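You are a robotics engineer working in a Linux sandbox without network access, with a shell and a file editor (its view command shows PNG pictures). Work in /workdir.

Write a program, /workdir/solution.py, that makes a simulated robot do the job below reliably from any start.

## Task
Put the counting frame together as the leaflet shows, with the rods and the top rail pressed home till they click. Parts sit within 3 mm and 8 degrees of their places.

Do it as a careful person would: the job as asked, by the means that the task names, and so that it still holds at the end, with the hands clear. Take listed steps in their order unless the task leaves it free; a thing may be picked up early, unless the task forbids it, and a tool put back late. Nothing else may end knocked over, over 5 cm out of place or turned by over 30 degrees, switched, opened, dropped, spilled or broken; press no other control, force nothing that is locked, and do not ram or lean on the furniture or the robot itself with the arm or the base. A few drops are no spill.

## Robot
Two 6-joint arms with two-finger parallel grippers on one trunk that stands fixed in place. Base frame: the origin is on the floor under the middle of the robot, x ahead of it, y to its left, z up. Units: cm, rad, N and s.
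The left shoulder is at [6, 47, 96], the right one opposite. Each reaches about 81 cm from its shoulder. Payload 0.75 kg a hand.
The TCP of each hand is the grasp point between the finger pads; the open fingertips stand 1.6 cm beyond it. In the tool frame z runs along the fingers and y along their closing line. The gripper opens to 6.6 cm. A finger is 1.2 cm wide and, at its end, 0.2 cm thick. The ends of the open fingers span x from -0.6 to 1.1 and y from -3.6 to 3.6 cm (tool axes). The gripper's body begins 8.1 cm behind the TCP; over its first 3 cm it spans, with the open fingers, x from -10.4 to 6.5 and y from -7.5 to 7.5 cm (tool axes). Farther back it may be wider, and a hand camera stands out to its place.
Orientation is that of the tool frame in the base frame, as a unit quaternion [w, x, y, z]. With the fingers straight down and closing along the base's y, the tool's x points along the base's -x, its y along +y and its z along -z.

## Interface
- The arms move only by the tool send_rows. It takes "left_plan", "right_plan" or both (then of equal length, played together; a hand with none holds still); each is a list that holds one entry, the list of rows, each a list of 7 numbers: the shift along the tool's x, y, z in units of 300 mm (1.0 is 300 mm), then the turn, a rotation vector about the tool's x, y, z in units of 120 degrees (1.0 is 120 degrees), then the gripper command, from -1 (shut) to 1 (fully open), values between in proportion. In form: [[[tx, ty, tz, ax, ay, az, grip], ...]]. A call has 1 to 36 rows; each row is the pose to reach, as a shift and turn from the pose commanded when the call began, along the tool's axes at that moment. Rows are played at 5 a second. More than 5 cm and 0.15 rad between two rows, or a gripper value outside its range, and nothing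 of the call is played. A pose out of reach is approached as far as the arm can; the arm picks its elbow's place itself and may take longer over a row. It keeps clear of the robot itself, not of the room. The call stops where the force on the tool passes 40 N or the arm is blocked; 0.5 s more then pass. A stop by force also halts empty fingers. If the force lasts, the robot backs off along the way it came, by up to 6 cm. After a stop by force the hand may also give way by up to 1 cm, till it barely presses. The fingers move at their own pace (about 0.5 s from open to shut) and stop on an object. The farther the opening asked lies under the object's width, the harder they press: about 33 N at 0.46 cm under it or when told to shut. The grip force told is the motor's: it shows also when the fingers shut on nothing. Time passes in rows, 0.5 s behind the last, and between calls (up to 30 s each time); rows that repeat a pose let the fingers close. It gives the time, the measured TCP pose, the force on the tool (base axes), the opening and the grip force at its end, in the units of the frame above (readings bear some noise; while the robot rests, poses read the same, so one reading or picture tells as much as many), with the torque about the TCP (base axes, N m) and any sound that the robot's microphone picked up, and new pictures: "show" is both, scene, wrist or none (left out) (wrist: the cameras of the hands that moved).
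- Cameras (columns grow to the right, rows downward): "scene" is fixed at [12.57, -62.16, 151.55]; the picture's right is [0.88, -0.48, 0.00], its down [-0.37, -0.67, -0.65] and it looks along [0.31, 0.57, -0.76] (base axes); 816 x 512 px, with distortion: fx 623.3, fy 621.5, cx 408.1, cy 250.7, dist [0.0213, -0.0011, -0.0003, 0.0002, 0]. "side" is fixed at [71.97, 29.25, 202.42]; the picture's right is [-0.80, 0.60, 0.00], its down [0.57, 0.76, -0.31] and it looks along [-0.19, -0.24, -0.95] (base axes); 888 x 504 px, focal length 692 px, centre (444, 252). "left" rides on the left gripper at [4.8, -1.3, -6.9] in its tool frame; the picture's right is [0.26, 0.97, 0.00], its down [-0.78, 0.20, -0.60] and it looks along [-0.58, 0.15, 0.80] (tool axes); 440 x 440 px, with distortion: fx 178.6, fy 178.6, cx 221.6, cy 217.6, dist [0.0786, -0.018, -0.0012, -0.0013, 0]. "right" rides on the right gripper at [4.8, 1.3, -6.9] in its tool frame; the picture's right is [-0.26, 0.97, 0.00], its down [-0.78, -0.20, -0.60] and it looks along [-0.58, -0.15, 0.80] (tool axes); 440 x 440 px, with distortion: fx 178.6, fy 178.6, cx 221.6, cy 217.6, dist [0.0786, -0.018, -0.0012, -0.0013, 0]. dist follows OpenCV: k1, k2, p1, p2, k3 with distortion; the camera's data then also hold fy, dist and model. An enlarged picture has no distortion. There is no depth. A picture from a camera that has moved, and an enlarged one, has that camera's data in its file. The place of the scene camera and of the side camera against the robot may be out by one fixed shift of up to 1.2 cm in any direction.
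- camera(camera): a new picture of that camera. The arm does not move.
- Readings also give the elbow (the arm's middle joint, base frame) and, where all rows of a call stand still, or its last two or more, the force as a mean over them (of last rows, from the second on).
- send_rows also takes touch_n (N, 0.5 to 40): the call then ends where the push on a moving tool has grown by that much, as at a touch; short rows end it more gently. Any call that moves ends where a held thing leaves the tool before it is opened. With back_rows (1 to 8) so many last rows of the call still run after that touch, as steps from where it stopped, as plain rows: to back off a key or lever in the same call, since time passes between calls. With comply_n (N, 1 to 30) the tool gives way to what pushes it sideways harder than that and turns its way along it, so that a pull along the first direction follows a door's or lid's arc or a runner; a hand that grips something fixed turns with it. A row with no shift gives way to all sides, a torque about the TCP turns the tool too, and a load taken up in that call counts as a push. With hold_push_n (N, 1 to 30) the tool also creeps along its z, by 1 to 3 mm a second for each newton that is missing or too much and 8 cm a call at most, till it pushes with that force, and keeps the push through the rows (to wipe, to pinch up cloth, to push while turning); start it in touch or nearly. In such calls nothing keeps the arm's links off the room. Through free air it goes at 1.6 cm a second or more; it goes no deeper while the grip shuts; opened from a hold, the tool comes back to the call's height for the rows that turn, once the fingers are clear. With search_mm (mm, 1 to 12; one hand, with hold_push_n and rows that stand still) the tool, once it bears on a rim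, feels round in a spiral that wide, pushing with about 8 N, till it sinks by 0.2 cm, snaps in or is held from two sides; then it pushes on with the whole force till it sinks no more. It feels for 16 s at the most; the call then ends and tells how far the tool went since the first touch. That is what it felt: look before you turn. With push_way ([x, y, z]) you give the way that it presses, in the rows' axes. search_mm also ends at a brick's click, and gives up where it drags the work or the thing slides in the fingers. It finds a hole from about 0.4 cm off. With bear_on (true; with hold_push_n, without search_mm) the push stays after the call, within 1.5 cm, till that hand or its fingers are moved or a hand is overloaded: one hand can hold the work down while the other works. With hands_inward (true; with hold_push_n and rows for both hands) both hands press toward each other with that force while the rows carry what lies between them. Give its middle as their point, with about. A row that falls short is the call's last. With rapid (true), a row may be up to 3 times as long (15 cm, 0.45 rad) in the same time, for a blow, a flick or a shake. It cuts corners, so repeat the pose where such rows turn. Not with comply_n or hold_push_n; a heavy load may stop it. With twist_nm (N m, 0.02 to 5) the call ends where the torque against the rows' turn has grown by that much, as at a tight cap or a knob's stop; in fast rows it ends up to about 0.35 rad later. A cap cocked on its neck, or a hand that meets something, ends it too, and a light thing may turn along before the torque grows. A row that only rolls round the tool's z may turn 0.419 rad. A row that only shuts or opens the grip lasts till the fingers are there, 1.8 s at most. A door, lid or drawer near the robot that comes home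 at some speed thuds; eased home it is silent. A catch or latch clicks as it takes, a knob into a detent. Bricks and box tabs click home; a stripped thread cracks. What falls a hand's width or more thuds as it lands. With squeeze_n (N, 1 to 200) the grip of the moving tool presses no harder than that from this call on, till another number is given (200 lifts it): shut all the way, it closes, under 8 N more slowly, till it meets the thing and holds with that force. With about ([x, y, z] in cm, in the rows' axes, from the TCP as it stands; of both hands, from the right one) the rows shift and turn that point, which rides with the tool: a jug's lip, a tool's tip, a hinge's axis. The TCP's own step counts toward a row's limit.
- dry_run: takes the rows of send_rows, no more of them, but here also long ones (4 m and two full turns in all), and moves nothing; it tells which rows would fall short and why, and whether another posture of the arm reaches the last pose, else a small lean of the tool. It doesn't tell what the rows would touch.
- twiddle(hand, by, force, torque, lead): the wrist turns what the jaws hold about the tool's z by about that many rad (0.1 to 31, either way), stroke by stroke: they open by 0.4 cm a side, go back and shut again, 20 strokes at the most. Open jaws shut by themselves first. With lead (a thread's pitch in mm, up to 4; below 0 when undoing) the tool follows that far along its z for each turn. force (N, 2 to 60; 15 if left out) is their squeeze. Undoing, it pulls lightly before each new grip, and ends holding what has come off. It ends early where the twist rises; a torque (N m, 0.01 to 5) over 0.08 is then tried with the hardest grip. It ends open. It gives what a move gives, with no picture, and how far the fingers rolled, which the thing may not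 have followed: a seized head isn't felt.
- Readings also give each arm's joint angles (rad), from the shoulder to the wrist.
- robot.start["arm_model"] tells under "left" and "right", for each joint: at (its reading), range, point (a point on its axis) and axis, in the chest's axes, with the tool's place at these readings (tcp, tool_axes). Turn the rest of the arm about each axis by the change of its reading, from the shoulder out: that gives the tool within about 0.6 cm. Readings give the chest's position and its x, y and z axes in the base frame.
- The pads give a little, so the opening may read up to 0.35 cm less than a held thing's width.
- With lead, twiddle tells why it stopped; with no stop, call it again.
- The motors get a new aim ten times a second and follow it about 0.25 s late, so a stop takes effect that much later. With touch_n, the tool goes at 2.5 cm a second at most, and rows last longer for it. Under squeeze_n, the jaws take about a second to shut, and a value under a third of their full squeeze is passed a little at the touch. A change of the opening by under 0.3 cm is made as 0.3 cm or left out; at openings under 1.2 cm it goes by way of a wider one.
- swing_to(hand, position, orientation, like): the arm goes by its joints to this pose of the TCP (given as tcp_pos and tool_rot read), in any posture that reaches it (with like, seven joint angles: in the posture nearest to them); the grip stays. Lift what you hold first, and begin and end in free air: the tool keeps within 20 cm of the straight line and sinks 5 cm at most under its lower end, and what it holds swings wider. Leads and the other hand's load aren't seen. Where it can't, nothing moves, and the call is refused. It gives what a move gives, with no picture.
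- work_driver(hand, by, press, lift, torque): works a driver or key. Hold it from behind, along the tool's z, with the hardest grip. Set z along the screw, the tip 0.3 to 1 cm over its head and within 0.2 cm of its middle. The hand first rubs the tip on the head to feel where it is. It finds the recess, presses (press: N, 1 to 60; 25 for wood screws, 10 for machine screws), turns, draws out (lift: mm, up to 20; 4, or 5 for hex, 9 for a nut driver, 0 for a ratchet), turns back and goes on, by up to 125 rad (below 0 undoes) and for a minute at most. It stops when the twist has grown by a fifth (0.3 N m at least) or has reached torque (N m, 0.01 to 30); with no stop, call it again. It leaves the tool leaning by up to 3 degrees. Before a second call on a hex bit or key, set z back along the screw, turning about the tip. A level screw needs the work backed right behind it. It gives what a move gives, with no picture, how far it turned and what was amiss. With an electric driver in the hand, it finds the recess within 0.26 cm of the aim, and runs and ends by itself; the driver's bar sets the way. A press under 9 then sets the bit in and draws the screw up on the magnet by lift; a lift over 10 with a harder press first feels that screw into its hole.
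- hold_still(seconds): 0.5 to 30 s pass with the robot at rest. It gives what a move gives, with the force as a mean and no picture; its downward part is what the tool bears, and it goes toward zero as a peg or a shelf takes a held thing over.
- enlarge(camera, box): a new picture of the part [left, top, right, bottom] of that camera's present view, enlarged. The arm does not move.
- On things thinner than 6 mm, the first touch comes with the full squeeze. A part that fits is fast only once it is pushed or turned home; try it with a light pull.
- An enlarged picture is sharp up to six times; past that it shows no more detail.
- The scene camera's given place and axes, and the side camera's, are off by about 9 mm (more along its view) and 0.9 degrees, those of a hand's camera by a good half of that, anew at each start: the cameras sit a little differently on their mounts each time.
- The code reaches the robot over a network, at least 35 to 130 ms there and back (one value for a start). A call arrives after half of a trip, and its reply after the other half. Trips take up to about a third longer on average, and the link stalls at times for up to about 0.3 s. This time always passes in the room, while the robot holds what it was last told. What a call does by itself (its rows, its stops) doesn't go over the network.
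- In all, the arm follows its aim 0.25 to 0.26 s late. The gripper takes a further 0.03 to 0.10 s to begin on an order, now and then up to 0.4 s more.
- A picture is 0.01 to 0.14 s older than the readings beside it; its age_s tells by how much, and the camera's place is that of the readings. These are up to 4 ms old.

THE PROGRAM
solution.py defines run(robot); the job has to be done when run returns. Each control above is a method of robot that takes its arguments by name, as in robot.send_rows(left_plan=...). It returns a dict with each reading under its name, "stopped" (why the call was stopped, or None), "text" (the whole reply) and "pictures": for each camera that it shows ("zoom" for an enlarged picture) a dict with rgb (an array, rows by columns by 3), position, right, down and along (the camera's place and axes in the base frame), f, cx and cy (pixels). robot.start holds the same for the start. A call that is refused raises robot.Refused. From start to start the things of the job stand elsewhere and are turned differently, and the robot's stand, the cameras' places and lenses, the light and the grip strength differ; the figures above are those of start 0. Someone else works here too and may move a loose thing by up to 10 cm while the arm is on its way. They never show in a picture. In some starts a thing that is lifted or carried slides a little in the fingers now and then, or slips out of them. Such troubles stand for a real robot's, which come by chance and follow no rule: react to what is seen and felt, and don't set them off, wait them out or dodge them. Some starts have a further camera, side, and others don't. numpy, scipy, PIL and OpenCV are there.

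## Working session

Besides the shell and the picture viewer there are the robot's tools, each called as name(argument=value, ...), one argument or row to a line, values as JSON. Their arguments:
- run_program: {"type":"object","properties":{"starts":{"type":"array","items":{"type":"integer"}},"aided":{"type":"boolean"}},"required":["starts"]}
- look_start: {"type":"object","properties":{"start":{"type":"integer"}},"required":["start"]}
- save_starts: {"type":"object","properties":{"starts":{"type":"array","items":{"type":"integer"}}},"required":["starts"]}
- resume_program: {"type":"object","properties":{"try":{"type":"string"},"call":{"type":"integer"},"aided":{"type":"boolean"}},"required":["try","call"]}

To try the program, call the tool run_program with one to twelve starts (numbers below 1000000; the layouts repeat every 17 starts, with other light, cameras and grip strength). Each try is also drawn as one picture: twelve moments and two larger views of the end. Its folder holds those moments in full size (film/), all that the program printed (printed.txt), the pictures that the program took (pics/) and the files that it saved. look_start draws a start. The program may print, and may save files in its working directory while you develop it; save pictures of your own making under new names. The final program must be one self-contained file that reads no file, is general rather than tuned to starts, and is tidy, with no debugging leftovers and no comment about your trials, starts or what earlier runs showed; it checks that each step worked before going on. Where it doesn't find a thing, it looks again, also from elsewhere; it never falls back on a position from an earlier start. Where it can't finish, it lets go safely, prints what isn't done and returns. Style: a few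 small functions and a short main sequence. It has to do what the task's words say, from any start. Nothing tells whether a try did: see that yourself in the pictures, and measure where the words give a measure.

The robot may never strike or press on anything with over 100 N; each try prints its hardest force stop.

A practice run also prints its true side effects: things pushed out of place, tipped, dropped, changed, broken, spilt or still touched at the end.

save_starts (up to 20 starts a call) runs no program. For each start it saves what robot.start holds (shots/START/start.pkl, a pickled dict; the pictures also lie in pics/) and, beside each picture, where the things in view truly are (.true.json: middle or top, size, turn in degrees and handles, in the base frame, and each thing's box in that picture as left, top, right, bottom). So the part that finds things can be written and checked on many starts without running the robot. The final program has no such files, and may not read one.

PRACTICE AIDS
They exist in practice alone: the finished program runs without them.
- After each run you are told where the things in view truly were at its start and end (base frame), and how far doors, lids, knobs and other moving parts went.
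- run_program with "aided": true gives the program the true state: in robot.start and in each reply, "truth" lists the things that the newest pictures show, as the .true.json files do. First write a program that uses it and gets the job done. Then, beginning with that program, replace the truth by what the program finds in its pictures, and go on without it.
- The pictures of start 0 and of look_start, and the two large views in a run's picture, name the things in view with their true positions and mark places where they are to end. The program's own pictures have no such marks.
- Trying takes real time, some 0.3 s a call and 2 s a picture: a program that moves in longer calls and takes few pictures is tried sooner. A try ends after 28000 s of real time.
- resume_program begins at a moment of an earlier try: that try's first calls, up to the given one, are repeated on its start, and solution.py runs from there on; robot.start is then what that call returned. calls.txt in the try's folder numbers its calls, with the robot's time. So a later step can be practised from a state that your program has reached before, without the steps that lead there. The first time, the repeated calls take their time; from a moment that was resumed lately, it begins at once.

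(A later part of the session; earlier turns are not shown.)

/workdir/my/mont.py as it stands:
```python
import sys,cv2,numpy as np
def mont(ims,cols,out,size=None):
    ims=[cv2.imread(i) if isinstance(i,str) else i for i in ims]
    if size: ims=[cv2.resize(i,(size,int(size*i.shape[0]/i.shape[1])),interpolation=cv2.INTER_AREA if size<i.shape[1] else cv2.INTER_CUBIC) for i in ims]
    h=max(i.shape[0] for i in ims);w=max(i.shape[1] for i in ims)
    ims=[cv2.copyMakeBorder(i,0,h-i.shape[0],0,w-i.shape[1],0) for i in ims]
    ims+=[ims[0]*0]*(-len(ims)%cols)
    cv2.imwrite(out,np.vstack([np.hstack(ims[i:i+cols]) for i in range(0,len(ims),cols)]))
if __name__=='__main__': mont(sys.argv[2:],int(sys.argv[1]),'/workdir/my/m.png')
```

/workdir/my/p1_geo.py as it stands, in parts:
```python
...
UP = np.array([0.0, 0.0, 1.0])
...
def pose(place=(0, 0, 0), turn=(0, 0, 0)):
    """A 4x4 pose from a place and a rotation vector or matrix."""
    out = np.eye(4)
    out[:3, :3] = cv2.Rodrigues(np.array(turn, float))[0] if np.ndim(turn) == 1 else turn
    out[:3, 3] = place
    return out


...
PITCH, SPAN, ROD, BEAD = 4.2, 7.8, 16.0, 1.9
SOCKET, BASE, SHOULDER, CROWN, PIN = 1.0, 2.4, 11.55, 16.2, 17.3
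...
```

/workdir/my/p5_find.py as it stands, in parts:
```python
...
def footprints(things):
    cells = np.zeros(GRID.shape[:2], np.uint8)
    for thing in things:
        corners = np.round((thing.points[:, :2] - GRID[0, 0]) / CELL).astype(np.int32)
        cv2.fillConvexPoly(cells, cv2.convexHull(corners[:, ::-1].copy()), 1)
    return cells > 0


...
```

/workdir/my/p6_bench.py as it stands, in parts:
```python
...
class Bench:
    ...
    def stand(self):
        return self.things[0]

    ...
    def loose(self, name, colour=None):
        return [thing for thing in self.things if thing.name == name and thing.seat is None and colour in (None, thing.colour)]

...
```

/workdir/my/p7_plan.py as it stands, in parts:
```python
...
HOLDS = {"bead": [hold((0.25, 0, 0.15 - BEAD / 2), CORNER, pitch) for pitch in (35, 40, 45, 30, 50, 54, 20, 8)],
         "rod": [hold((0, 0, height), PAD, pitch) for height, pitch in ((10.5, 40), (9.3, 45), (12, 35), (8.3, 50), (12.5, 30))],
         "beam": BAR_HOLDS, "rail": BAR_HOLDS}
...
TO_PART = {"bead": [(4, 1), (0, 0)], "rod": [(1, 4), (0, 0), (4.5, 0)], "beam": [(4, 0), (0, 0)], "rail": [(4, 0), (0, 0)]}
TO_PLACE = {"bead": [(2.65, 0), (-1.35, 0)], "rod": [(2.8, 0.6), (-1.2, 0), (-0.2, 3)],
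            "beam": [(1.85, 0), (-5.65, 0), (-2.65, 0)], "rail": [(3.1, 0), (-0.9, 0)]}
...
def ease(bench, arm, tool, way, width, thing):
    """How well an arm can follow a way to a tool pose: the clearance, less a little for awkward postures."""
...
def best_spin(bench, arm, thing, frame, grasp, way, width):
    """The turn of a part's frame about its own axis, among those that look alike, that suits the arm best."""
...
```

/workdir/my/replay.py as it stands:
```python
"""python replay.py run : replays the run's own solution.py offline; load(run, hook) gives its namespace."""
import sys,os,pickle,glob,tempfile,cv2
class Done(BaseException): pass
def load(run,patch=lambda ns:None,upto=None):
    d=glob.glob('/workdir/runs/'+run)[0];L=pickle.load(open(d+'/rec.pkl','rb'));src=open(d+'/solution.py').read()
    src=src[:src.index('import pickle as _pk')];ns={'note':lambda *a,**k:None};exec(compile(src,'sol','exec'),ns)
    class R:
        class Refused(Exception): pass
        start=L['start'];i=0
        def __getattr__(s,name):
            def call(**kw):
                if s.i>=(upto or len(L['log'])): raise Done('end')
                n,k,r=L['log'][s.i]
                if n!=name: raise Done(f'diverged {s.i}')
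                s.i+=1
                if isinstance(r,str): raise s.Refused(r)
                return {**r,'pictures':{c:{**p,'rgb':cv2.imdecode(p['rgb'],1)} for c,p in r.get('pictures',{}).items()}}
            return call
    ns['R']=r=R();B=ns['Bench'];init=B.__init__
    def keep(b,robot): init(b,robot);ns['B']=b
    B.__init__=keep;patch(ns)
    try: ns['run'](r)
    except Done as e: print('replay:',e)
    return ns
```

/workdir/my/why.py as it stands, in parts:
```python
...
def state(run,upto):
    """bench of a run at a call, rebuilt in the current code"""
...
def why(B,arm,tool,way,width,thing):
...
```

View /workdir/my/m.png

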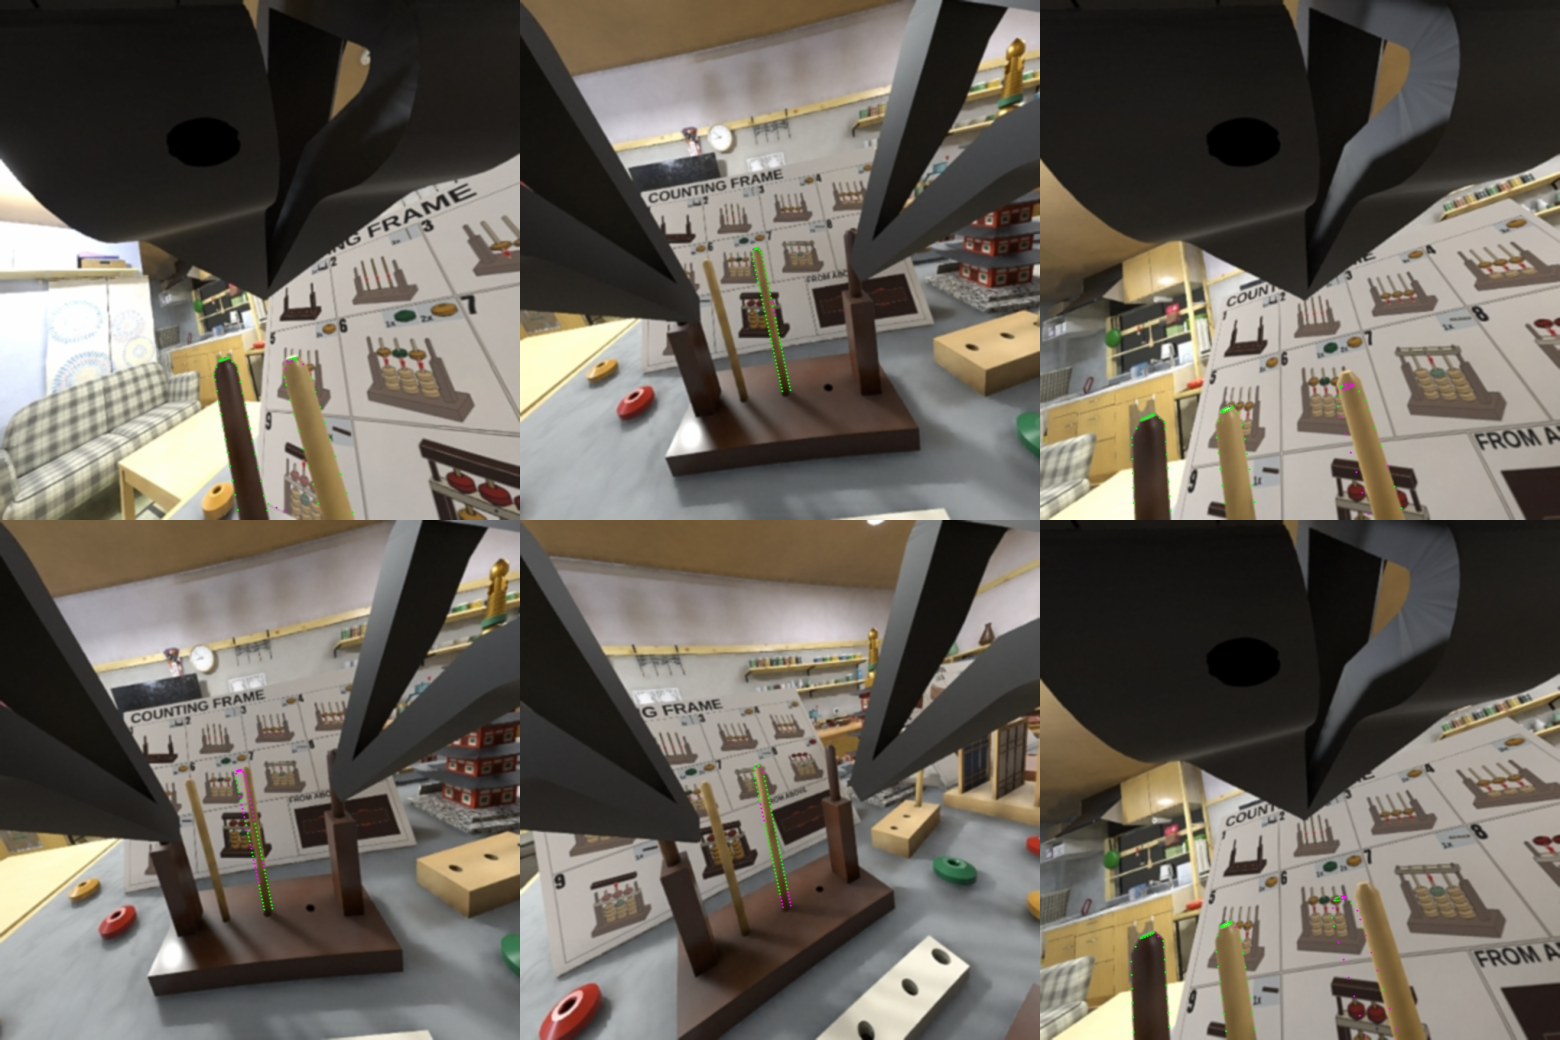

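```bash
cd /workdir/runs; for d in 019_* 020_*; do echo "== $d"; awk '/INSPECT rod/{ins=$0} /plan press/{pp=1; first=ins} /press [0-9]/{last=$0} /heard: snap/{sn=1} /sight stand/{ if(last!="" && pp==1){ if (first ~ /rod/) print (sn?"SNAP ":"---- ") substr(first,1,60), "|", substr(last,1,45); last=""; sn=0; pp=0; ins=""} }' $d/log.txt | head -8; done | cut -c1-130
```

```text
== 019_start0
---- [56] INSPECT rod 0.86 [0.06 0.   0.03 0.   0.   0.  ] v9 | [56] plan press 0.99 right [0.56 0.83]
== 019_start1
---- [56] INSPECT rod 0.7 [ 0.01 -0.   -0.01  0.    0.    0.  ] v | [56] plan press 1.0 right [0.79 0.61]
SNAP [99] INSPECT rod 0.86 [-0.01 -0.    0.05  0.    0.    0.  ]  | [99] plan press 0.95 right [0.79 0.62]
SNAP [139] INSPECT rod 0.85 [ 0.   -0.    0.02  0.    0.    0.  ] | [139] plan press 0.99 right [0.93 0.38]
== 019_start10
---- [58] INSPECT rod 0.77 [-0.03 -0.   -0.    0.    0.    0.  ]  | [58] plan press 0.99 right [0.84 0.54]
SNAP [97] INSPECT rod 0.86 [-0.   -0.    0.02  0.    0.    0.  ]  | [97] plan press 1.0 right [0.66 0.75]
SNAP [133] INSPECT rod 0.85 [ 0.01 -0.    0.03  0.    0.    0.  ] | [133] plan press 0.99 right [0.96 0.29]
SNAP [148] INSPECT rod 0.88 [-0.01 -0.01 -0.07  0.    0.    0.  ] | [758] plan press 0.98 right [0.84 0.54]
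== 019_start5
---- [55] INSPECT rod 0.84 [ 0.01 -0.01  0.01  0.    0.    0.  ]  | [55] plan press 0.96 right [0.86 0.51]
SNAP [97] INSPECT rod 0.87 [-0.07  0.    0.04  0.    0.    0.  ]  | [97] plan press 0.99 right [0.92 0.39]
SNAP [143] INSPECT rod 0.88 [ 0.02 -0.01  0.07  0.    0.    0.  ] | [143] plan press 1.0 right [0.92 0.39]
SNAP [158] INSPECT rod 0.86 [ 0.01 -0.   -0.04  0.    0.    0.  ] | [739] plan press 0.79 right [0.78 0.62]
== 019_start6
---- [57] INSPECT rod 0.86 [-0.04 -0.01  0.03  0.    0.    0.  ]  | [57] plan press 0.99 right [0.85 0.53]
SNAP [98] INSPECT rod 0.81 [-0.02 -0.    0.05  0.    0.    0.  ]  | [98] plan press 0.99 right [0.54 0.84]
SNAP [135] INSPECT rod 0.88 [ 0.   -0.01  0.07  0.    0.    0.  ] | [135] plan press 0.99 right [0.9  0.43]
SNAP [149] INSPECT rod 0.87 [ 0.01 -0.   -0.06  0.    0.    0.  ] | [686] plan press 0.98 left [ 0.69 -0.72]
== 019_start7
---- [59] INSPECT rod 0.73 [ 0.02  0.   -0.01  0.    0.    0.  ]  | [59] plan press 1.0 right [0.56 0.83]
SNAP [96] INSPECT rod 0.88 [-0.01 -0.01  0.06  0.    0.    0.  ]  | [96] plan press 1.0 right [0.67 0.74]
SNAP [140] INSPECT rod 0.86 [-0.04 -0.01  0.13  0.    0.    0.  ] | [140] plan press 0.98 right [0.96 0.28]
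SNAP [158] INSPECT rod 0.81 [-0.01 -0.   -0.08  0.    0.    0.  ] | [711] plan press 0.96 right [0.76 0.64]
== 019_start8
---- [57] INSPECT rod 0.81 [-0.05 -0.01  0.03  0.    0.    0.  ]  | [57] plan press 1.0 right [0.55 0.84]
SNAP [94] INSPECT rod 0.87 [ 0.01 -0.    0.07  0.    0.    0.  ]  | [94] plan press 1.0 right [0.76 0.65]
SNAP [137] INSPECT rod 0.88 [-0.   -0.    0.05  0.    0.    0.  ] | [137] plan press 0.98 right [0.95 0.3 ]
== 019_start9
---- [54] INSPECT rod 0.83 [0.04 0.   0.02 0.   0.   0.  ] v9 | [54] plan press 1.0 right [0.77 0.64]
SNAP [91] INSPECT rod 0.84 [-0.06 -0.01  0.02  0.    0.    0.  ]  | [91] plan press 1.0 right [0.85 0.53]
SNAP [131] INSPECT rod 0.86 [-0.   -0.    0.05  0.    0.    0.  ] | [131] plan press 0.98 right [0.96 0.27]
SNAP [147] INSPECT rod 0.88 [ 0.   -0.   -0.06  0.    0.    0.  ] | [702] plan press 0.9 left [ 0.55 -0.83]
== 020_start0
---- [55] INSPECT rod 0.87 [ 0.02 -0.    0.06  0.    0.    0.  ]  | [55] plan press 0.99 right [0.56 0.83]
SNAP [91] INSPECT rod 0.86 [ 0.   -0.01  0.04  0.    0.    0.  ]  | [91] plan press 1.0 right [0.85 0.53]
SNAP [129] INSPECT rod 0.81 [ 0.01 -0.    0.04  0.    0.    0.  ] | [129] plan press 0.99 right [0.96 0.3 ]
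SNAP [145] INSPECT rod 0.84 [ 0.    0.   -0.06  0.    0.    0.  ] | [790] plan press 1.0 right [0.82 0.57]
== 020_start1
---- [57] INSPECT rod 0.74 [-0.01 -0.01 -0.01  0.    0.    0.  ]  | [57] plan press 0.99 right [0.79 0.61]
SNAP [95] INSPECT rod 0.84 [-0.01 -0.    0.02  0.    0.    0.  ]  | [95] plan press 1.0 right [0.79 0.62]
SNAP [135] INSPECT rod 0.82 [0.03 0.   0.01 0.   0.   0.  ] v33 | [135] plan press 0.99 right [0.93 0.38]
SNAP [149] INSPECT rod 0.85 [ 0.01  0.   -0.08  0.    0.    0.  ] | [703] plan press 1.0 right [0.69 0.72]
== 020_start11
---- [57] INSPECT rod 0.89 [-0.02 -0.01  0.05  0.    0.    0.  ]  | [57] plan press 1.0 right [0.79 0.61]
SNAP [93] INSPECT rod 0.88 [-0.02 -0.    0.01  0.    0.    0.  ]  | [93] plan press 1.0 right [0.6 0.8]
SNAP [134] INSPECT rod 0.87 [-0.01 -0.    0.05  0.    0.    0.  ] | [134] plan press 0.99 right [0.93 0.37]
SNAP [148] INSPECT rod 0.84 [ 0.01 -0.   -0.06  0.    0.    0.  ] | [649] plan press 1.0 left [ 0.67 -0.74]
== 020_start12
---- [56] INSPECT rod 0.79 [-0.02 -0.    0.05  0.    0.    0.  ]  | [56] plan press 0.99 right [0.86 0.51]
SNAP [96] INSPECT rod 0.89 [0.09 0.01 0.05 0.   0.   0.  ] v21 | [96] plan press 0.99 right [0.58 0.82]
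SNAP [142] INSPECT rod 0.84 [-0.01 -0.01  0.06  0.    0.    0.  ] | [142] plan press 0.98 right [0.97 0.26]
SNAP [156] INSPECT rod 0.87 [-0.01 -0.   -0.04  0.    0.    0.  ] | [701] plan press 0.99 right [0.69 0.73]
== 020_start13
---- [57] INSPECT rod 0.85 [-0.01 -0.    0.05  0.    0.    0.  ]  | [57] plan press 1.0 right [0.67 0.74]
SNAP [95] INSPECT rod 0.85 [-0.09 -0.02  0.2   0.    0.    0.  ]  | [95] plan press 1.0 right [0.91 0.4 ]
---- [110] INSPECT rod 0.74 [-0.16  0.04  0.19  0.    0.    0.  ] | [110] plan press 1.0 right [0.91 0.4 ]
---- [125] INSPECT rod 0.73 [-0.16  0.04  0.18  0.    0.    0.  ] | [125] plan press 1.0 right [0.92 0.4 ]
---- [140] INSPECT rod 0.75 [-0.16  0.04  0.19  0.    0.    0.  ] | [140] plan press 1.0 right [0.92 0.4 ]
---- [156] INSPECT rod 0.74 [-0.17  0.04  0.21  0.    0.    0.  ] | [156] plan press 1.0 right [0.92 0.4 ]
---- [205] INSPECT rod 0.72 [-0.17  0.05  0.18  0.    0.    0.  ] | [205] plan press 1.0 right [0.91 0.4 ]
---- [220] INSPECT rod 0.71 [-0.15  0.04  0.15  0.    0.    0.  ] | [220] plan press 1.0 right [0.91 0.4 ]
== 020_start14
---- [57] INSPECT rod 0.88 [ 0.04 -0.    0.02  0.    0.    0.  ]  | [57] plan press 1.0 right [0.53 0.85]
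SNAP [94] INSPECT rod 0.69 [ 0.2   0.03 -0.19  0.    0.    0.  ]  | [94] plan press 1.0 right [0.83 0.56]
SNAP [131] INSPECT rod 0.89 [-0.   -0.    0.03  0.    0.    0.  ] | [131] plan press 0.98 right [0.95 0.31]
== 020_start15
---- [66] INSPECT rod 0.66 [ 0.13  0.08 -0.2   0.    0.    0.  ]  | [66] plan press 0.99 right [0.9  0.44]
SNAP [112] INSPECT rod 0.83 [0.01 0.   0.03 0.   0.   0.  ] v27 | [112] plan press 0.99 right [0.53 0.85]
SNAP [154] INSPECT rod 0.89 [ 0.02 -0.    0.02  0.    0.    0.  ] | [154] plan press 0.99 right [0.95 0.32]
SNAP [168] INSPECT rod 0.89 [-0.   -0.   -0.05  0.    0.    0.  ] | [683] plan press 0.98 right [0.74 0.67]
== 020_start16
---- [56] INSPECT rod 0.83 [0.21 0.04 0.22 0.   0.   0.  ] v9 | [56] plan press 1.0 right [0.59 0.81]
---- [72] INSPECT rod 0.66 [ 0.15 -0.04 -0.2   0.    0.    0.  ]  | [72] plan press 1.0 right [0.59 0.8 ]
== 020_start8
---- [56] INSPECT rod 0.86 [0.06 0.   0.02 0.   0.   0.  ] v9 | [56] plan press 1.0 right [0.55 0.84]
SNAP [93] INSPECT rod 0.83 [0.01 0.   0.07 0.   0.   0.  ] v21 | [93] plan press 1.0 right [0.76 0.65]
---- [113] INSPECT rod 0.83 [-0.05 -0.01  0.2   0.    0.    0.  ] | [113] plan press 1.0 right [0.76 0.65]
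---- [130] INSPECT rod 0.88 [0.1  0.05 0.28 0.   0.   0.  ] v31 | [130] plan press 1.0 right [0.75 0.66]
SNAP [169] INSPECT rod 0.86 [0.04 0.   0.03 0.   0.   0.  ] v43 | [169] plan press 0.98 right [0.96 0.29]
SNAP [183] INSPECT rod 0.88 [-0.   -0.   -0.07  0.    0.    0.  ] | [731] plan press 0.96 right [0.66 0.75]
```

```bash
cd /workdir/runs; grep -E "PLAN|with|RELAY|MISSED|survey|FOUND beads" 020_start14/log.txt | cut -c1-170; cat ../my/why.py
```

```text
[32] FOUND beads r0.55 y0.43 y0.56 y0.44 r0.60 y0.42 y0.50 y0.52 y0.56 g0.63 y0.54 r0.11 y0.57 r0.67 y0.59 y0.17
[32] FOUND beads r0.55 y0.42 y0.56 y0.43 r0.60 y0.50 y0.46 y0.54 y0.56 g0.63 y0.55 y0.17 y0.54 r0.12 r0.68 y0.56
[32] survey 21 72.88 [42.81 -8.86 72.88]
[32] PLAN rod None 0.96
[32]   with right 0.96 [ 46.29 -32.95  73.51] pitch 40 az 39 34
[70] PLAN rod None 0.98
[70]   with right 0.98 [ 46.27 -28.72  73.49] pitch 40 az 47 26
[107] PLAN rod None 0.56
[107]   with right 0.56 [ 46.48 -24.56  73.52] pitch 40 az 55 -6
[144] PLAN bead yellow 0.96
[144]   with right 0.96 [ 33.39 -31.84  73.83] pitch 35 az -8 58
[172] PLAN bead yellow 0.94
[172]   with right 0.94 [ 34.15 -22.07  73.83] pitch 35 az 24 58
[199] PLAN bead yellow 0.89
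[199]   with right 0.89 [23.35  5.97 73.83] pitch 35 az 136 74
[226] PLAN bead yellow 0.66
[226]   with left 0.66 [20.79 13.67 73.83] pitch 35 az -160 -78
[254] PLAN bead yellow 0.96
[254]   with left 0.96 [36.55 18.97 73.83] pitch 35 az -16 -54
[282] PLAN bead yellow 0.71
[282]   with left 0.71 [33.79  4.6  73.83] pitch 45 az -72 -78
[315] PLAN bead yellow 0.89
[315]   with left 0.89 [39.64  5.9  73.83] pitch 35 az -80 -78
[343] PLAN bead yellow 0.96
[343]   with left 0.96 [53.95 15.24 73.83] pitch 35 az -8 -54
[372] PLAN bead yellow 0.62
[372]   with left 0.62 [45.77  5.23 73.83] pitch 45 az -72 -78
[401] PLAN bead yellow -0.28
[401] MISSED no bead is in reach
[432] FOUND beads r0.55 y0.50 g0.63 r0.56 r0.67 y0.15
[432] survey 21 72.88 [42.81 -8.87 72.88]
[436] PLAN bead yellow -0.28
[436] MISSED no bead is in reach
[467] FOUND beads y0.55 r0.56 r0.61 g0.64 y0.17 y0.58 r0.64 r0.11
[467] survey 22 72.88 [42.81 -8.86 72.88]
[471] PLAN bead yellow -0.28
[471] MISSED no bead is in reach
[502] FOUND beads r0.53 y0.52 r0.62 g0.64 r0.68 y0.18
[502] survey 21 72.88 [42.81 -8.85 72.88]
[506] PLAN bead yellow -0.28
[506] MISSED no bead is in reach
from replay import *
import numpy as np
np.set_printoptions(precision=2,suppress=True,linewidth=200)
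def state(run,upto):
    """bench of a run at a call, rebuilt in the current code"""
    f=f'/tmp/state_{run}_{upto}.pkl'
    if not os.path.exists(f):
        ns=load(run,upto=upto);B=ns['B'];T=B.things
        pickle.dump(dict(start=ns['R'].start,arms=[{k:v for k,v in vars(a).items() if k not in('robot','held')} for a in B.arms],active=B.arms.index(B.active),table=B.table,scenery=vars(B.scenery),
          things=[(t.name,t.colour,t.pose,t.seat,T.index(t.base) if t.base in T else None) for t in T]),open(f,'wb'))
    import dev
    S=pickle.load(open(f,'rb'))
    class R: start=S['start']
    B=dev.Bench(R);B.table=S['table'];B.active=B.arms[S['active']];B.scenery=dev.Scenery.__new__(dev.Scenery);vars(B.scenery).update(S['scenery'])
    for a,v in zip(B.arms,S['arms']): vars(a).update(v);a.robot=None
    B.things=[dev.part(n,p,c) for n,c,p,_,_ in S['things']]
    for t,(_,_,_,s,b) in zip(B.things,S['things']): t.seat,t.base=s,None if b is None else B.things[b]
    return B
def why(B,arm,tool,way,width,thing):
    from dev import withdrawn,Thing,hand_solids,REACH,TRUNK
    out=[]
    for stop in way:
        t=withdrawn(tool,*stop);q=arm.posture(t)
        if not arm.allows(q): out.append('stretch %.1f q=%s'%(arm.stretch(t),q));continue
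        h=Thing('h',None,hand_solids(round(width,1)),frame=t);P=h.points
        c={'scenery':B.scenery.distance(P),'table':P[:,2].min()-B.table+.9,'trunk':TRUNK.distance(P).min(),**{f'{x.name}{i}':min(x.distance(P),h.distance(x.points)) for i,x in enumerate(B.things) if x is not thing}}
        k=min(c,key=c.get);out.append('%s %.2f (all %.2f, q5 %.2f)'%(k,c[k],B.clearance(arm,q,width,ignore=thing),q[4]))
    return ' | '.join(out)
```

```bash
cd /workdir/my; cat replay.py dev.py; ls ../runs/020_start14 ../shots/14 ../shots/14/pics; cat > t14.py <<'E'
from why import *
B=state('020_start14',468)
import dev
from dev import *
for t in B.things:
    if t.seat is None: print(t.name,t.colour,t.place)
place=B.stand.pose@pose([PITCH,0,SOCKET+ROD+BEAD/2])
for arm in B.arms:
  for g in HOLDS['bead']:
    print(arm.side,round(np.degrees(np.arccos(-g[2,2]))),'there %.2f'%best_spin(B,arm,B.loose('bead','yellow')[0],place,g,TO_PLACE['bead'],4.2)[0],[ '%.2f'%best_spin(B,arm,t,t.pose,g,TO_PART['bead'],5.2)[0] for t in B.loose('bead')])
import cv2
S=B.scenery
im=np.dstack([(S.layers[0][0]==0)*120,(S.layers[1][0]==0)*200,footprints(B.things)*255]).astype('u1')
cv2.imwrite('m.png',cv2.resize(im[::-1,::-1],None,fx=3,fy=3,interpolation=0))
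E
time python t14.py
```

```text
"""python replay.py run : replays the run's own solution.py offline; load(run, hook) gives its namespace."""
import sys,os,pickle,glob,tempfile,cv2
class Done(BaseException): pass
def load(run,patch=lambda ns:None,upto=None):
    d=glob.glob('/workdir/runs/'+run)[0];L=pickle.load(open(d+'/rec.pkl','rb'));src=open(d+'/solution.py').read()
    src=src[:src.index('import pickle as _pk')];ns={'note':lambda *a,**k:None};exec(compile(src,'sol','exec'),ns)
    class R:
        class Refused(Exception): pass
        start=L['start'];i=0
        def __getattr__(s,name):
            def call(**kw):
                if s.i>=(upto or len(L['log'])): raise Done('end')
                n,k,r=L['log'][s.i]
                if n!=name: raise Done(f'diverged {s.i}')
                s.i+=1
                if isinstance(r,str): raise s.Refused(r)
                return {**r,'pictures':{c:{**p,'rgb':cv2.imdecode(p['rgb'],1)} for c,p in r.get('pictures',{}).items()}}
            return call
    ns['R']=r=R();B=ns['Bench'];init=B.__init__
    def keep(b,robot): init(b,robot);ns['B']=b
    B.__init__=keep;patch(ns)
    try: ns['run'](r)
    except Done as e: print('replay:',e)
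    return ns
import pickle,sys,os,time
D=os.path.dirname(os.path.abspath(__file__))
for f in sorted(os.listdir(D)):
    if f[0]=='p' and f[1].isdigit() and f.endswith('.py'): exec(compile(open(f'{D}/{f}').read(),f,'exec'))
np.set_printoptions(precision=3,suppress=True,linewidth=200)
from mont import mont
def draw(view,traces,S=2,crop=None):
    im=cv2.resize(view.rgb.clip(0,255).astype('u1')[...,::-1],None,fx=S,fy=S,interpolation=cv2.INTER_CUBIC)
    for t in traces:
        if t.view is not view or not t.count: continue
        ok=t.matches()>0.08
        for p,o in zip(t.project(t.points),ok):
            cv2.circle(im,tuple(int(v) for v in ((p+.5)*S-.5)*8),6,(0,255,0) if o else (255,0,255),-1,cv2.LINE_AA,3)
    return im
def oldviews(run,side,start=None,tags=None):
    L=pickle.load(open(f'{D}/../runs/{run}/log.pkl','rb'));arm=start or Kinematics(L['start'],side);V=[]
    for l in L['log']:
        r=l['r']
        if l.get('side')==side: arm.read(r)
        for c,p in r.get('pictures',{}).items():
            if (c==side or (c=='zoom' and l['tag']=='closezoom')) and (tags is None or l['tag'] in tags): V.append(View(p,arm));V[-1].tag=l['tag']
    return arm,V
import json,glob
class Done(BaseException): pass
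def unpack(r):
    r=dict(r)
    if 'pictures' in r: r['pictures']={c:{**p,'rgb':cv2.imdecode(p['rgb'],1)} for c,p in r['pictures'].items()}
    return r
class Replay:
    class Refused(Exception): pass
    def __init__(s,run):
        s.dir=glob.glob(f'{D}/../runs/{run}')[0];L=pickle.load(open(s.dir+'/rec.pkl','rb'));s.start,s.log,s.i=L['start'],L['log'],0
        s.n=int(s.dir.split('start')[-1].split('_')[0])
    def truth(s): return json.load(open(f'{D}/../shots/{s.n%17}/pics/000_side.true.json'))['things']
    def __getattr__(s,name):
        def call(**kw):
            if s.i>=len(s.log): raise Done('end')
            n,k,r=s.log[s.i]
            if n!=name: raise Done(f'diverged at {s.i}: {name} vs {n}')
            s.i+=1
            if isinstance(r,str): raise s.Refused(r)
            return unpack(r)
        return call
def allviews(run,upto=None):
    R=Replay(run);arms={s:Arm(R,s) for s in('left','right')};V=[]
    for i,(n,k,r) in enumerate(R.log[:upto]):
        if isinstance(r,str): continue
        for a in arms.values():
            if a.side+'_tcp_pos' in r: a.read(r)
        for c,p in unpack(r).get('pictures',{}).items():
            z=c=='zoom';c=k['camera'] if z else c
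            if c in arms: V.append(View(p,arms[c],z));V[-1].i=i
    return R,arms,V
def cached(n):
    R,arms,V=allviews(f'007_start{n}',31);C=pickle.load(open(f'/tmp/sc_{n}.pkl','rb'))
    for s,a in arms.items(): a.errors,a.white=C['err'][s],C['white'][s]
    for v in V: v.update()
    return R,arms,V,C['tz'],[part(a,c,b) for a,b,c in C['things']]
def note(*a,**k): pass
def calibrated(run):
    R,arms,V=allviews(run);C=pickle.load(open(R.dir+'/rec.pkl','rb')).get('cal')
    if not C:
        f=f'/tmp/cal_{run}.pkl'
        if not os.path.exists(f):
            b=Bench(Replay(run));b.survey();pickle.dump(dict(err={a.side:a.errors for a in b.arms},white={a.side:a.white for a in b.arms},table=b.table,things=[(t.name,t.colour,t.pose) for t in b.things]),open(f,'wb'))
        C=pickle.load(open(f,'rb'))
    for s,a in arms.items(): a.errors,a.white=C['err'][s],C['white'][s]
    for v in V: v.update()
    return R,arms,{v.i+1:v for v in V},C['table'],[part(a,c,b) for a,b,c in C['things']]
../runs/020_start14:
calls.txt
film
film.png
log.txt
pics
printed.txt
rec.pkl
solution.py
v

../shots/14:
pics
start.pkl

../shots/14/pics:
000_left.json
000_left.png
000_left.true.json
000_right.json
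000_right.png
000_right.true.json
000_scene.json
000_scene.png
000_scene.true.json
000_side.json
000_side.png
000_side.true.json
Trying again: no bead is in reach
Trying again: no bead is in reach
replay: end
stand brown [42.813 -8.857 72.875]
holder wood [ 46.406 -28.77   72.875]
beam white [32.325 -7.733 72.875]
rail brown [27.412 -1.245 72.875]
bead yellow [ 24.596 -37.87   73.825]
bead yellow [ 50.186 -41.651  73.825]
bead green [ 39.562 -39.027  73.825]
bead red [ 26.712 -30.315  73.825]
bead red [40.472 12.149 73.825]
bead red [47.639 14.029 73.825]
right 35 there 1.00 ['-0.68', '-0.33', '0.96', '0.70', '0.59', '-inf']
right 40 there 0.98 ['-0.81', '-0.20', '0.96', '0.66', '0.96', '-inf']
right 45 there 0.92 ['-0.87', '-0.31', '0.94', '0.66', '0.91', '-inf']
right 30 there 1.00 ['-0.62', '-0.63', '0.94', '0.77', '-inf', '-inf']
right 50 there 0.91 ['-0.87', '-0.31', '0.92', '0.65', '0.96', '-inf']
right 54 there 0.60 ['-0.94', '-0.60', '0.90', '0.65', '0.96', '-inf']
right 20 there 1.00 ['-0.37', '-0.62', '0.07', '0.88', '-inf', '-inf']
right 8 there 0.97 ['-0.53', '-0.60', '-0.60', '0.78', '-inf', '-inf']
left 35 there 0.98 ['-inf', '-inf', '-inf', '-inf', '0.98', '0.98']
left 40 there 0.98 ['-inf', '-inf', '-inf', '-inf', '0.96', '0.95']
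left 45 there 0.98 ['-inf', '-inf', '-inf', '-inf', '1.00', '0.98']
left 30 there 0.98 ['-inf', '-inf', '-inf', '-inf', '0.97', '0.98']
left 50 there 0.98 ['-inf', '-inf', '-inf', '-inf', '0.99', '0.98']
left 54 there 0.98 ['-inf', '-inf', '-inf', '-inf', '0.99', '0.98']
left 20 there 0.08 ['-inf', '-inf', '-inf', '-inf', '1.00', '0.98']
left 8 there -inf ['-inf', '-inf', '-inf', '-inf', '1.00', '0.97']
real	2m1.950s
user	2m11.276s
sys	0m0.386s
```

View /workdir/my/m.png

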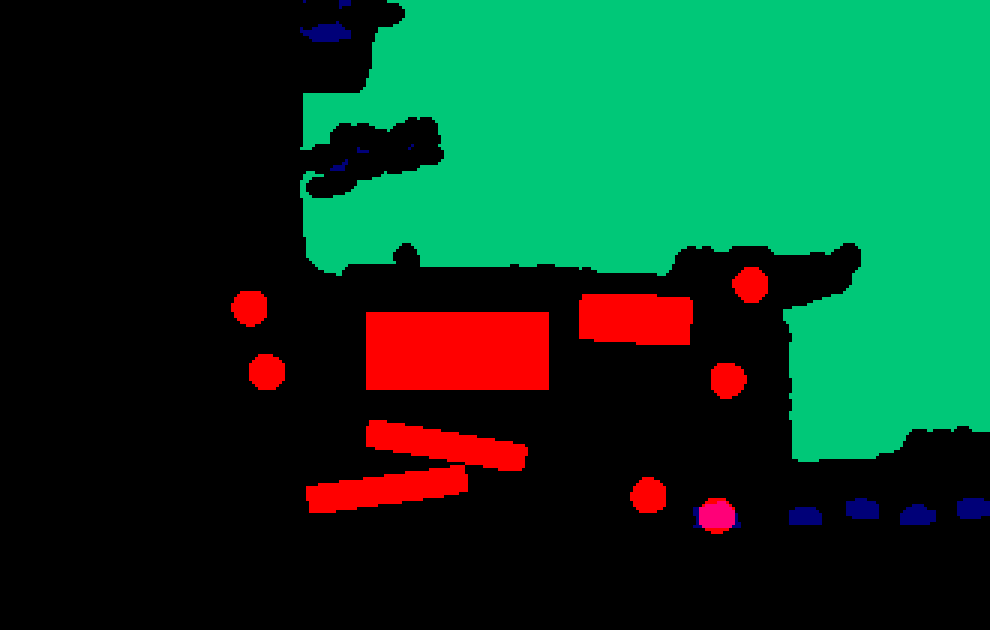

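View /workdir/shots/14/pics/000_side.png

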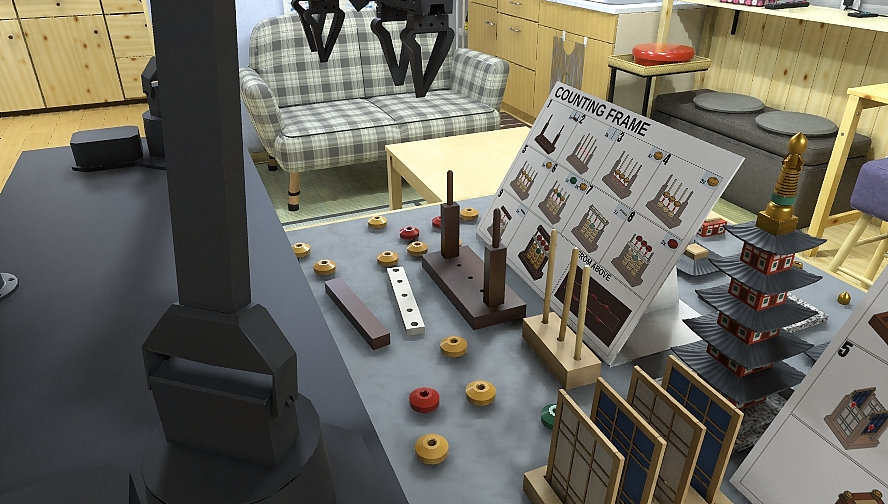

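```bash
cd /workdir/my; cat > t14.py <<'E'
from why import *
B=state('020_start14',468)
import dev
from dev import *
t=B.loose('bead','yellow')[1];arm=B.arms[0]
for g in HOLDS['bead']:
    for az in (-40,-24,-16,-8,0,8,16,32):
        fr=pose(t.place,UP*np.radians(az))
        e=ease(B,arm,fr@g,TO_PART['bead'],5.2,t)
        if e>-1.2: print(round(np.degrees(np.arccos(-g[2,2]))),az,'%.2f'%e,why(B,arm,fr@g,TO_PART['bead'],5.2,t))
E
python t14.py; python - <<'E'
import json,glob
import numpy as np
P=[]
for s in range(17):
    seen={}
    for f in glob.glob(f'/workdir/shots/{s}/pics/*.true.json'):
        for t in json.load(open(f))['things']:
            seen[(t['name'],tuple(t['centre']))]=t
    b=np.array([k[1] for k in seen if 'bead' in k[0]]);st=[k[1] for k in seen if 'stand' in k[0]]
    print(s,len(b),b[:,:2].min(0),b[:,:2].max(0),st, set(k[0] for k in seen) if s==0 else '')
E
```

```text
35 -40 -0.27 scenery -0.13 (all -0.13, q5 0.58) | scenery -0.27 (all -0.27, q5 0.54)
35 -24 -0.60 scenery -0.60 (all -0.60, q5 0.38) | scenery -0.60 (all -0.60, q5 0.37)
35 -16 -0.65 scenery -0.60 (all -0.60, q5 0.29) | scenery -0.60 (all -0.60, q5 0.29)
35 -8 -1.03 scenery -0.60 (all -0.60, q5 0.19) | scenery -0.60 (all -0.60, q5 0.23)
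35 32 -0.60 scenery -0.60 (all -0.60, q5 0.31) | scenery -0.60 (all -0.60, q5 0.31)
40 -40 -0.13 scenery -0.13 (all -0.13, q5 0.63) | scenery -0.13 (all -0.13, q5 0.60)
40 -24 -0.60 scenery -0.60 (all -0.60, q5 0.44) | scenery -0.60 (all -0.60, q5 0.45)
40 -16 -0.60 scenery -0.60 (all -0.60, q5 0.36) | scenery -0.60 (all -0.60, q5 0.39)
40 -8 -0.63 scenery -0.60 (all -0.60, q5 0.29) | scenery -0.60 (all -0.60, q5 0.35)
40 16 -0.78 scenery -0.60 (all -0.60, q5 0.26) | scenery -0.60 (all -0.60, q5 0.34)
40 32 -0.60 scenery -0.60 (all -0.60, q5 0.38) | scenery -0.60 (all -0.60, q5 0.41)
45 -40 -0.39 scenery -0.13 (all -0.13, q5 0.69) | holder13 -0.39 (all -0.39, q5 0.67)
45 -24 -0.60 scenery -0.60 (all -0.60, q5 0.53) | scenery -0.60 (all -0.60, q5 0.55)
45 -16 -0.60 scenery -0.60 (all -0.60, q5 0.47) | scenery -0.60 (all -0.60, q5 0.52)
45 -8 -0.74 scenery -0.60 (all -0.60, q5 0.42) | scenery -0.60 (all -0.60, q5 0.50)
45 16 -1.13 scenery -0.60 (all -0.60, q5 0.40) | scenery -0.60 (all -0.60, q5 0.49)
45 32 -0.60 scenery -0.60 (all -0.60, q5 0.49) | scenery -0.60 (all -0.60, q5 0.53)
30 -40 -0.60 scenery -0.13 (all -0.13, q5 0.56) | scenery -0.60 (all -0.60, q5 0.50)
30 -24 -0.60 scenery -0.60 (all -0.60, q5 0.37) | scenery -0.60 (all -0.60, q5 0.32)
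30 -16 -0.86 scenery -0.60 (all -0.60, q5 0.27) | scenery -0.60 (all -0.60, q5 0.23)
30 32 -0.77 scenery -0.60 (all -0.60, q5 0.30) | scenery -0.60 (all -0.60, q5 0.26)
50 -40 -0.62 scenery 0.40 (all 0.40, q5 0.77) | holder13 -0.62 (all -0.62, q5 0.76)
50 -24 -0.60 scenery -0.60 (all -0.60, q5 0.64) | scenery -0.60 (all -0.60, q5 0.67)
50 -16 -0.64 scenery -0.60 (all -0.60, q5 0.59) | scenery -0.60 (all -0.60, q5 0.65)
50 32 -0.60 scenery -0.60 (all -0.60, q5 0.60) | scenery -0.60 (all -0.60, q5 0.65)
54 -40 -0.84 scenery 0.73 (all 0.73, q5 0.84) | holder13 -0.84 (all -0.84, q5 0.83)
54 -24 -0.82 scenery -0.60 (all -0.60, q5 0.73) | bead18 -0.82 (all -0.82, q5 0.77)
54 32 -0.63 scenery -0.60 (all -0.60, q5 0.71) | scenery -0.60 (all -0.60, q5 0.76)
20 -40 -0.60 scenery -0.60 (all -0.60, q5 0.59) | scenery -0.60 (all -0.60, q5 0.51)
20 -24 -0.60 scenery -0.60 (all -0.60, q5 0.46) | scenery -0.60 (all -0.60, q5 0.38)
20 -16 -0.60 scenery -0.60 (all -0.60, q5 0.41) | scenery -0.60 (all -0.60, q5 0.33)
20 -8 -0.67 scenery -0.60 (all -0.60, q5 0.36) | scenery -0.60 (all -0.60, q5 0.28)
20 0 -0.79 scenery -0.60 (all -0.60, q5 0.34) | scenery -0.60 (all -0.60, q5 0.25)
20 8 -0.82 scenery -0.60 (all -0.60, q5 0.33) | scenery -0.60 (all -0.60, q5 0.25)
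20 16 -0.76 scenery -0.60 (all -0.60, q5 0.34) | scenery -0.60 (all -0.60, q5 0.26)
20 32 -0.60 scenery -0.60 (all -0.60, q5 0.42) | scenery -0.60 (all -0.60, q5 0.34)
8 -40 -0.60 scenery -0.60 (all -0.60, q5 0.73) | scenery -0.60 (all -0.60, q5 0.65)
8 -24 -0.60 scenery -0.60 (all -0.60, q5 0.69) | scenery -0.60 (all -0.60, q5 0.61)
8 -16 -0.60 scenery -0.60 (all -0.60, q5 0.67) | scenery -0.60 (all -0.60, q5 0.60)
8 -8 -0.60 scenery -0.60 (all -0.60, q5 0.66) | scenery -0.60 (all -0.60, q5 0.59)
8 0 -0.60 scenery -0.60 (all -0.60, q5 0.66) | scenery -0.60 (all -0.60, q5 0.58)
8 8 -0.60 scenery -0.60 (all -0.60, q5 0.65) | scenery -0.60 (all -0.60, q5 0.58)
8 16 -0.60 scenery -0.60 (all -0.60, q5 0.66) | scenery -0.60 (all -0.60, q5 0.58)
8 32 -0.60 scenery -0.60 (all -0.60, q5 0.68) | scenery -0.60 (all -0.60, q5 0.60)
0 15 [ 34.2 -37.6] [67.2 20. ] [(57.3, -9.2, 81.6)] {'counting frame stand', 'yellow counting bead', 'green counting bead', 'red counting bead'}
1 15 [ 29.3 -36.8] [64.3 27.1] [(49.4, -5.9, 81.6)] 
2 15 [ 30.1 -36.5] [59.8 26.2] [(51.6, -4.9, 81.6)] 
3 15 [ 36.8 -41.6] [65.1 20.4] [(57.0, -9.3, 81.6)] 
4 15 [ 24.7 -44.8] [52.3 16.6] [(48.7, -16.2, 81.6)] 
5 15 [ 36.7 -33.7] [63.8 25.8] [(57.6, -6.2, 81.6)] 
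6 15 [ 31.7 -31. ] [69.9 30.5] [(54.4, -0.1, 81.6)] 
7 15 [ 31.6 -41.2] [66.6 23.2] [(53.5, -4.9, 81.6)] 
8 15 [ 22.7 -36.3] [56.5 26.4] [(45.1, -3.0, 81.6)] 
9 15 [ 27.5 -42.2] [59.4 20.1] [(46.8, -9.1, 81.6)] 
10 15 [ 28.2 -47.1] [56.4 15.4] [(48.5, -15.8, 81.6)] 
11 15 [ 27.  -35.4] [64.4 27. ] [(48.0, -2.1, 81.6)] 
12 15 [ 30.7 -30.5] [56.3 31. ] [(54.6, -0.8, 81.6)] 
13 15 [ 30.6 -44.6] [64.5 15.8] [(53.4, -15.1, 81.6)] 
14 15 [ 21.2 -41.6] [54.2 18.8] [(43.1, -8.9, 81.6)] 
15 15 [ 30.5 -31. ] [57.  31.5] [(54.7, -0.3, 81.6)] 
16 15 [ 33.4 -35.4] [65.9 25.2] [(54.5, -5.4, 81.6)] 
```

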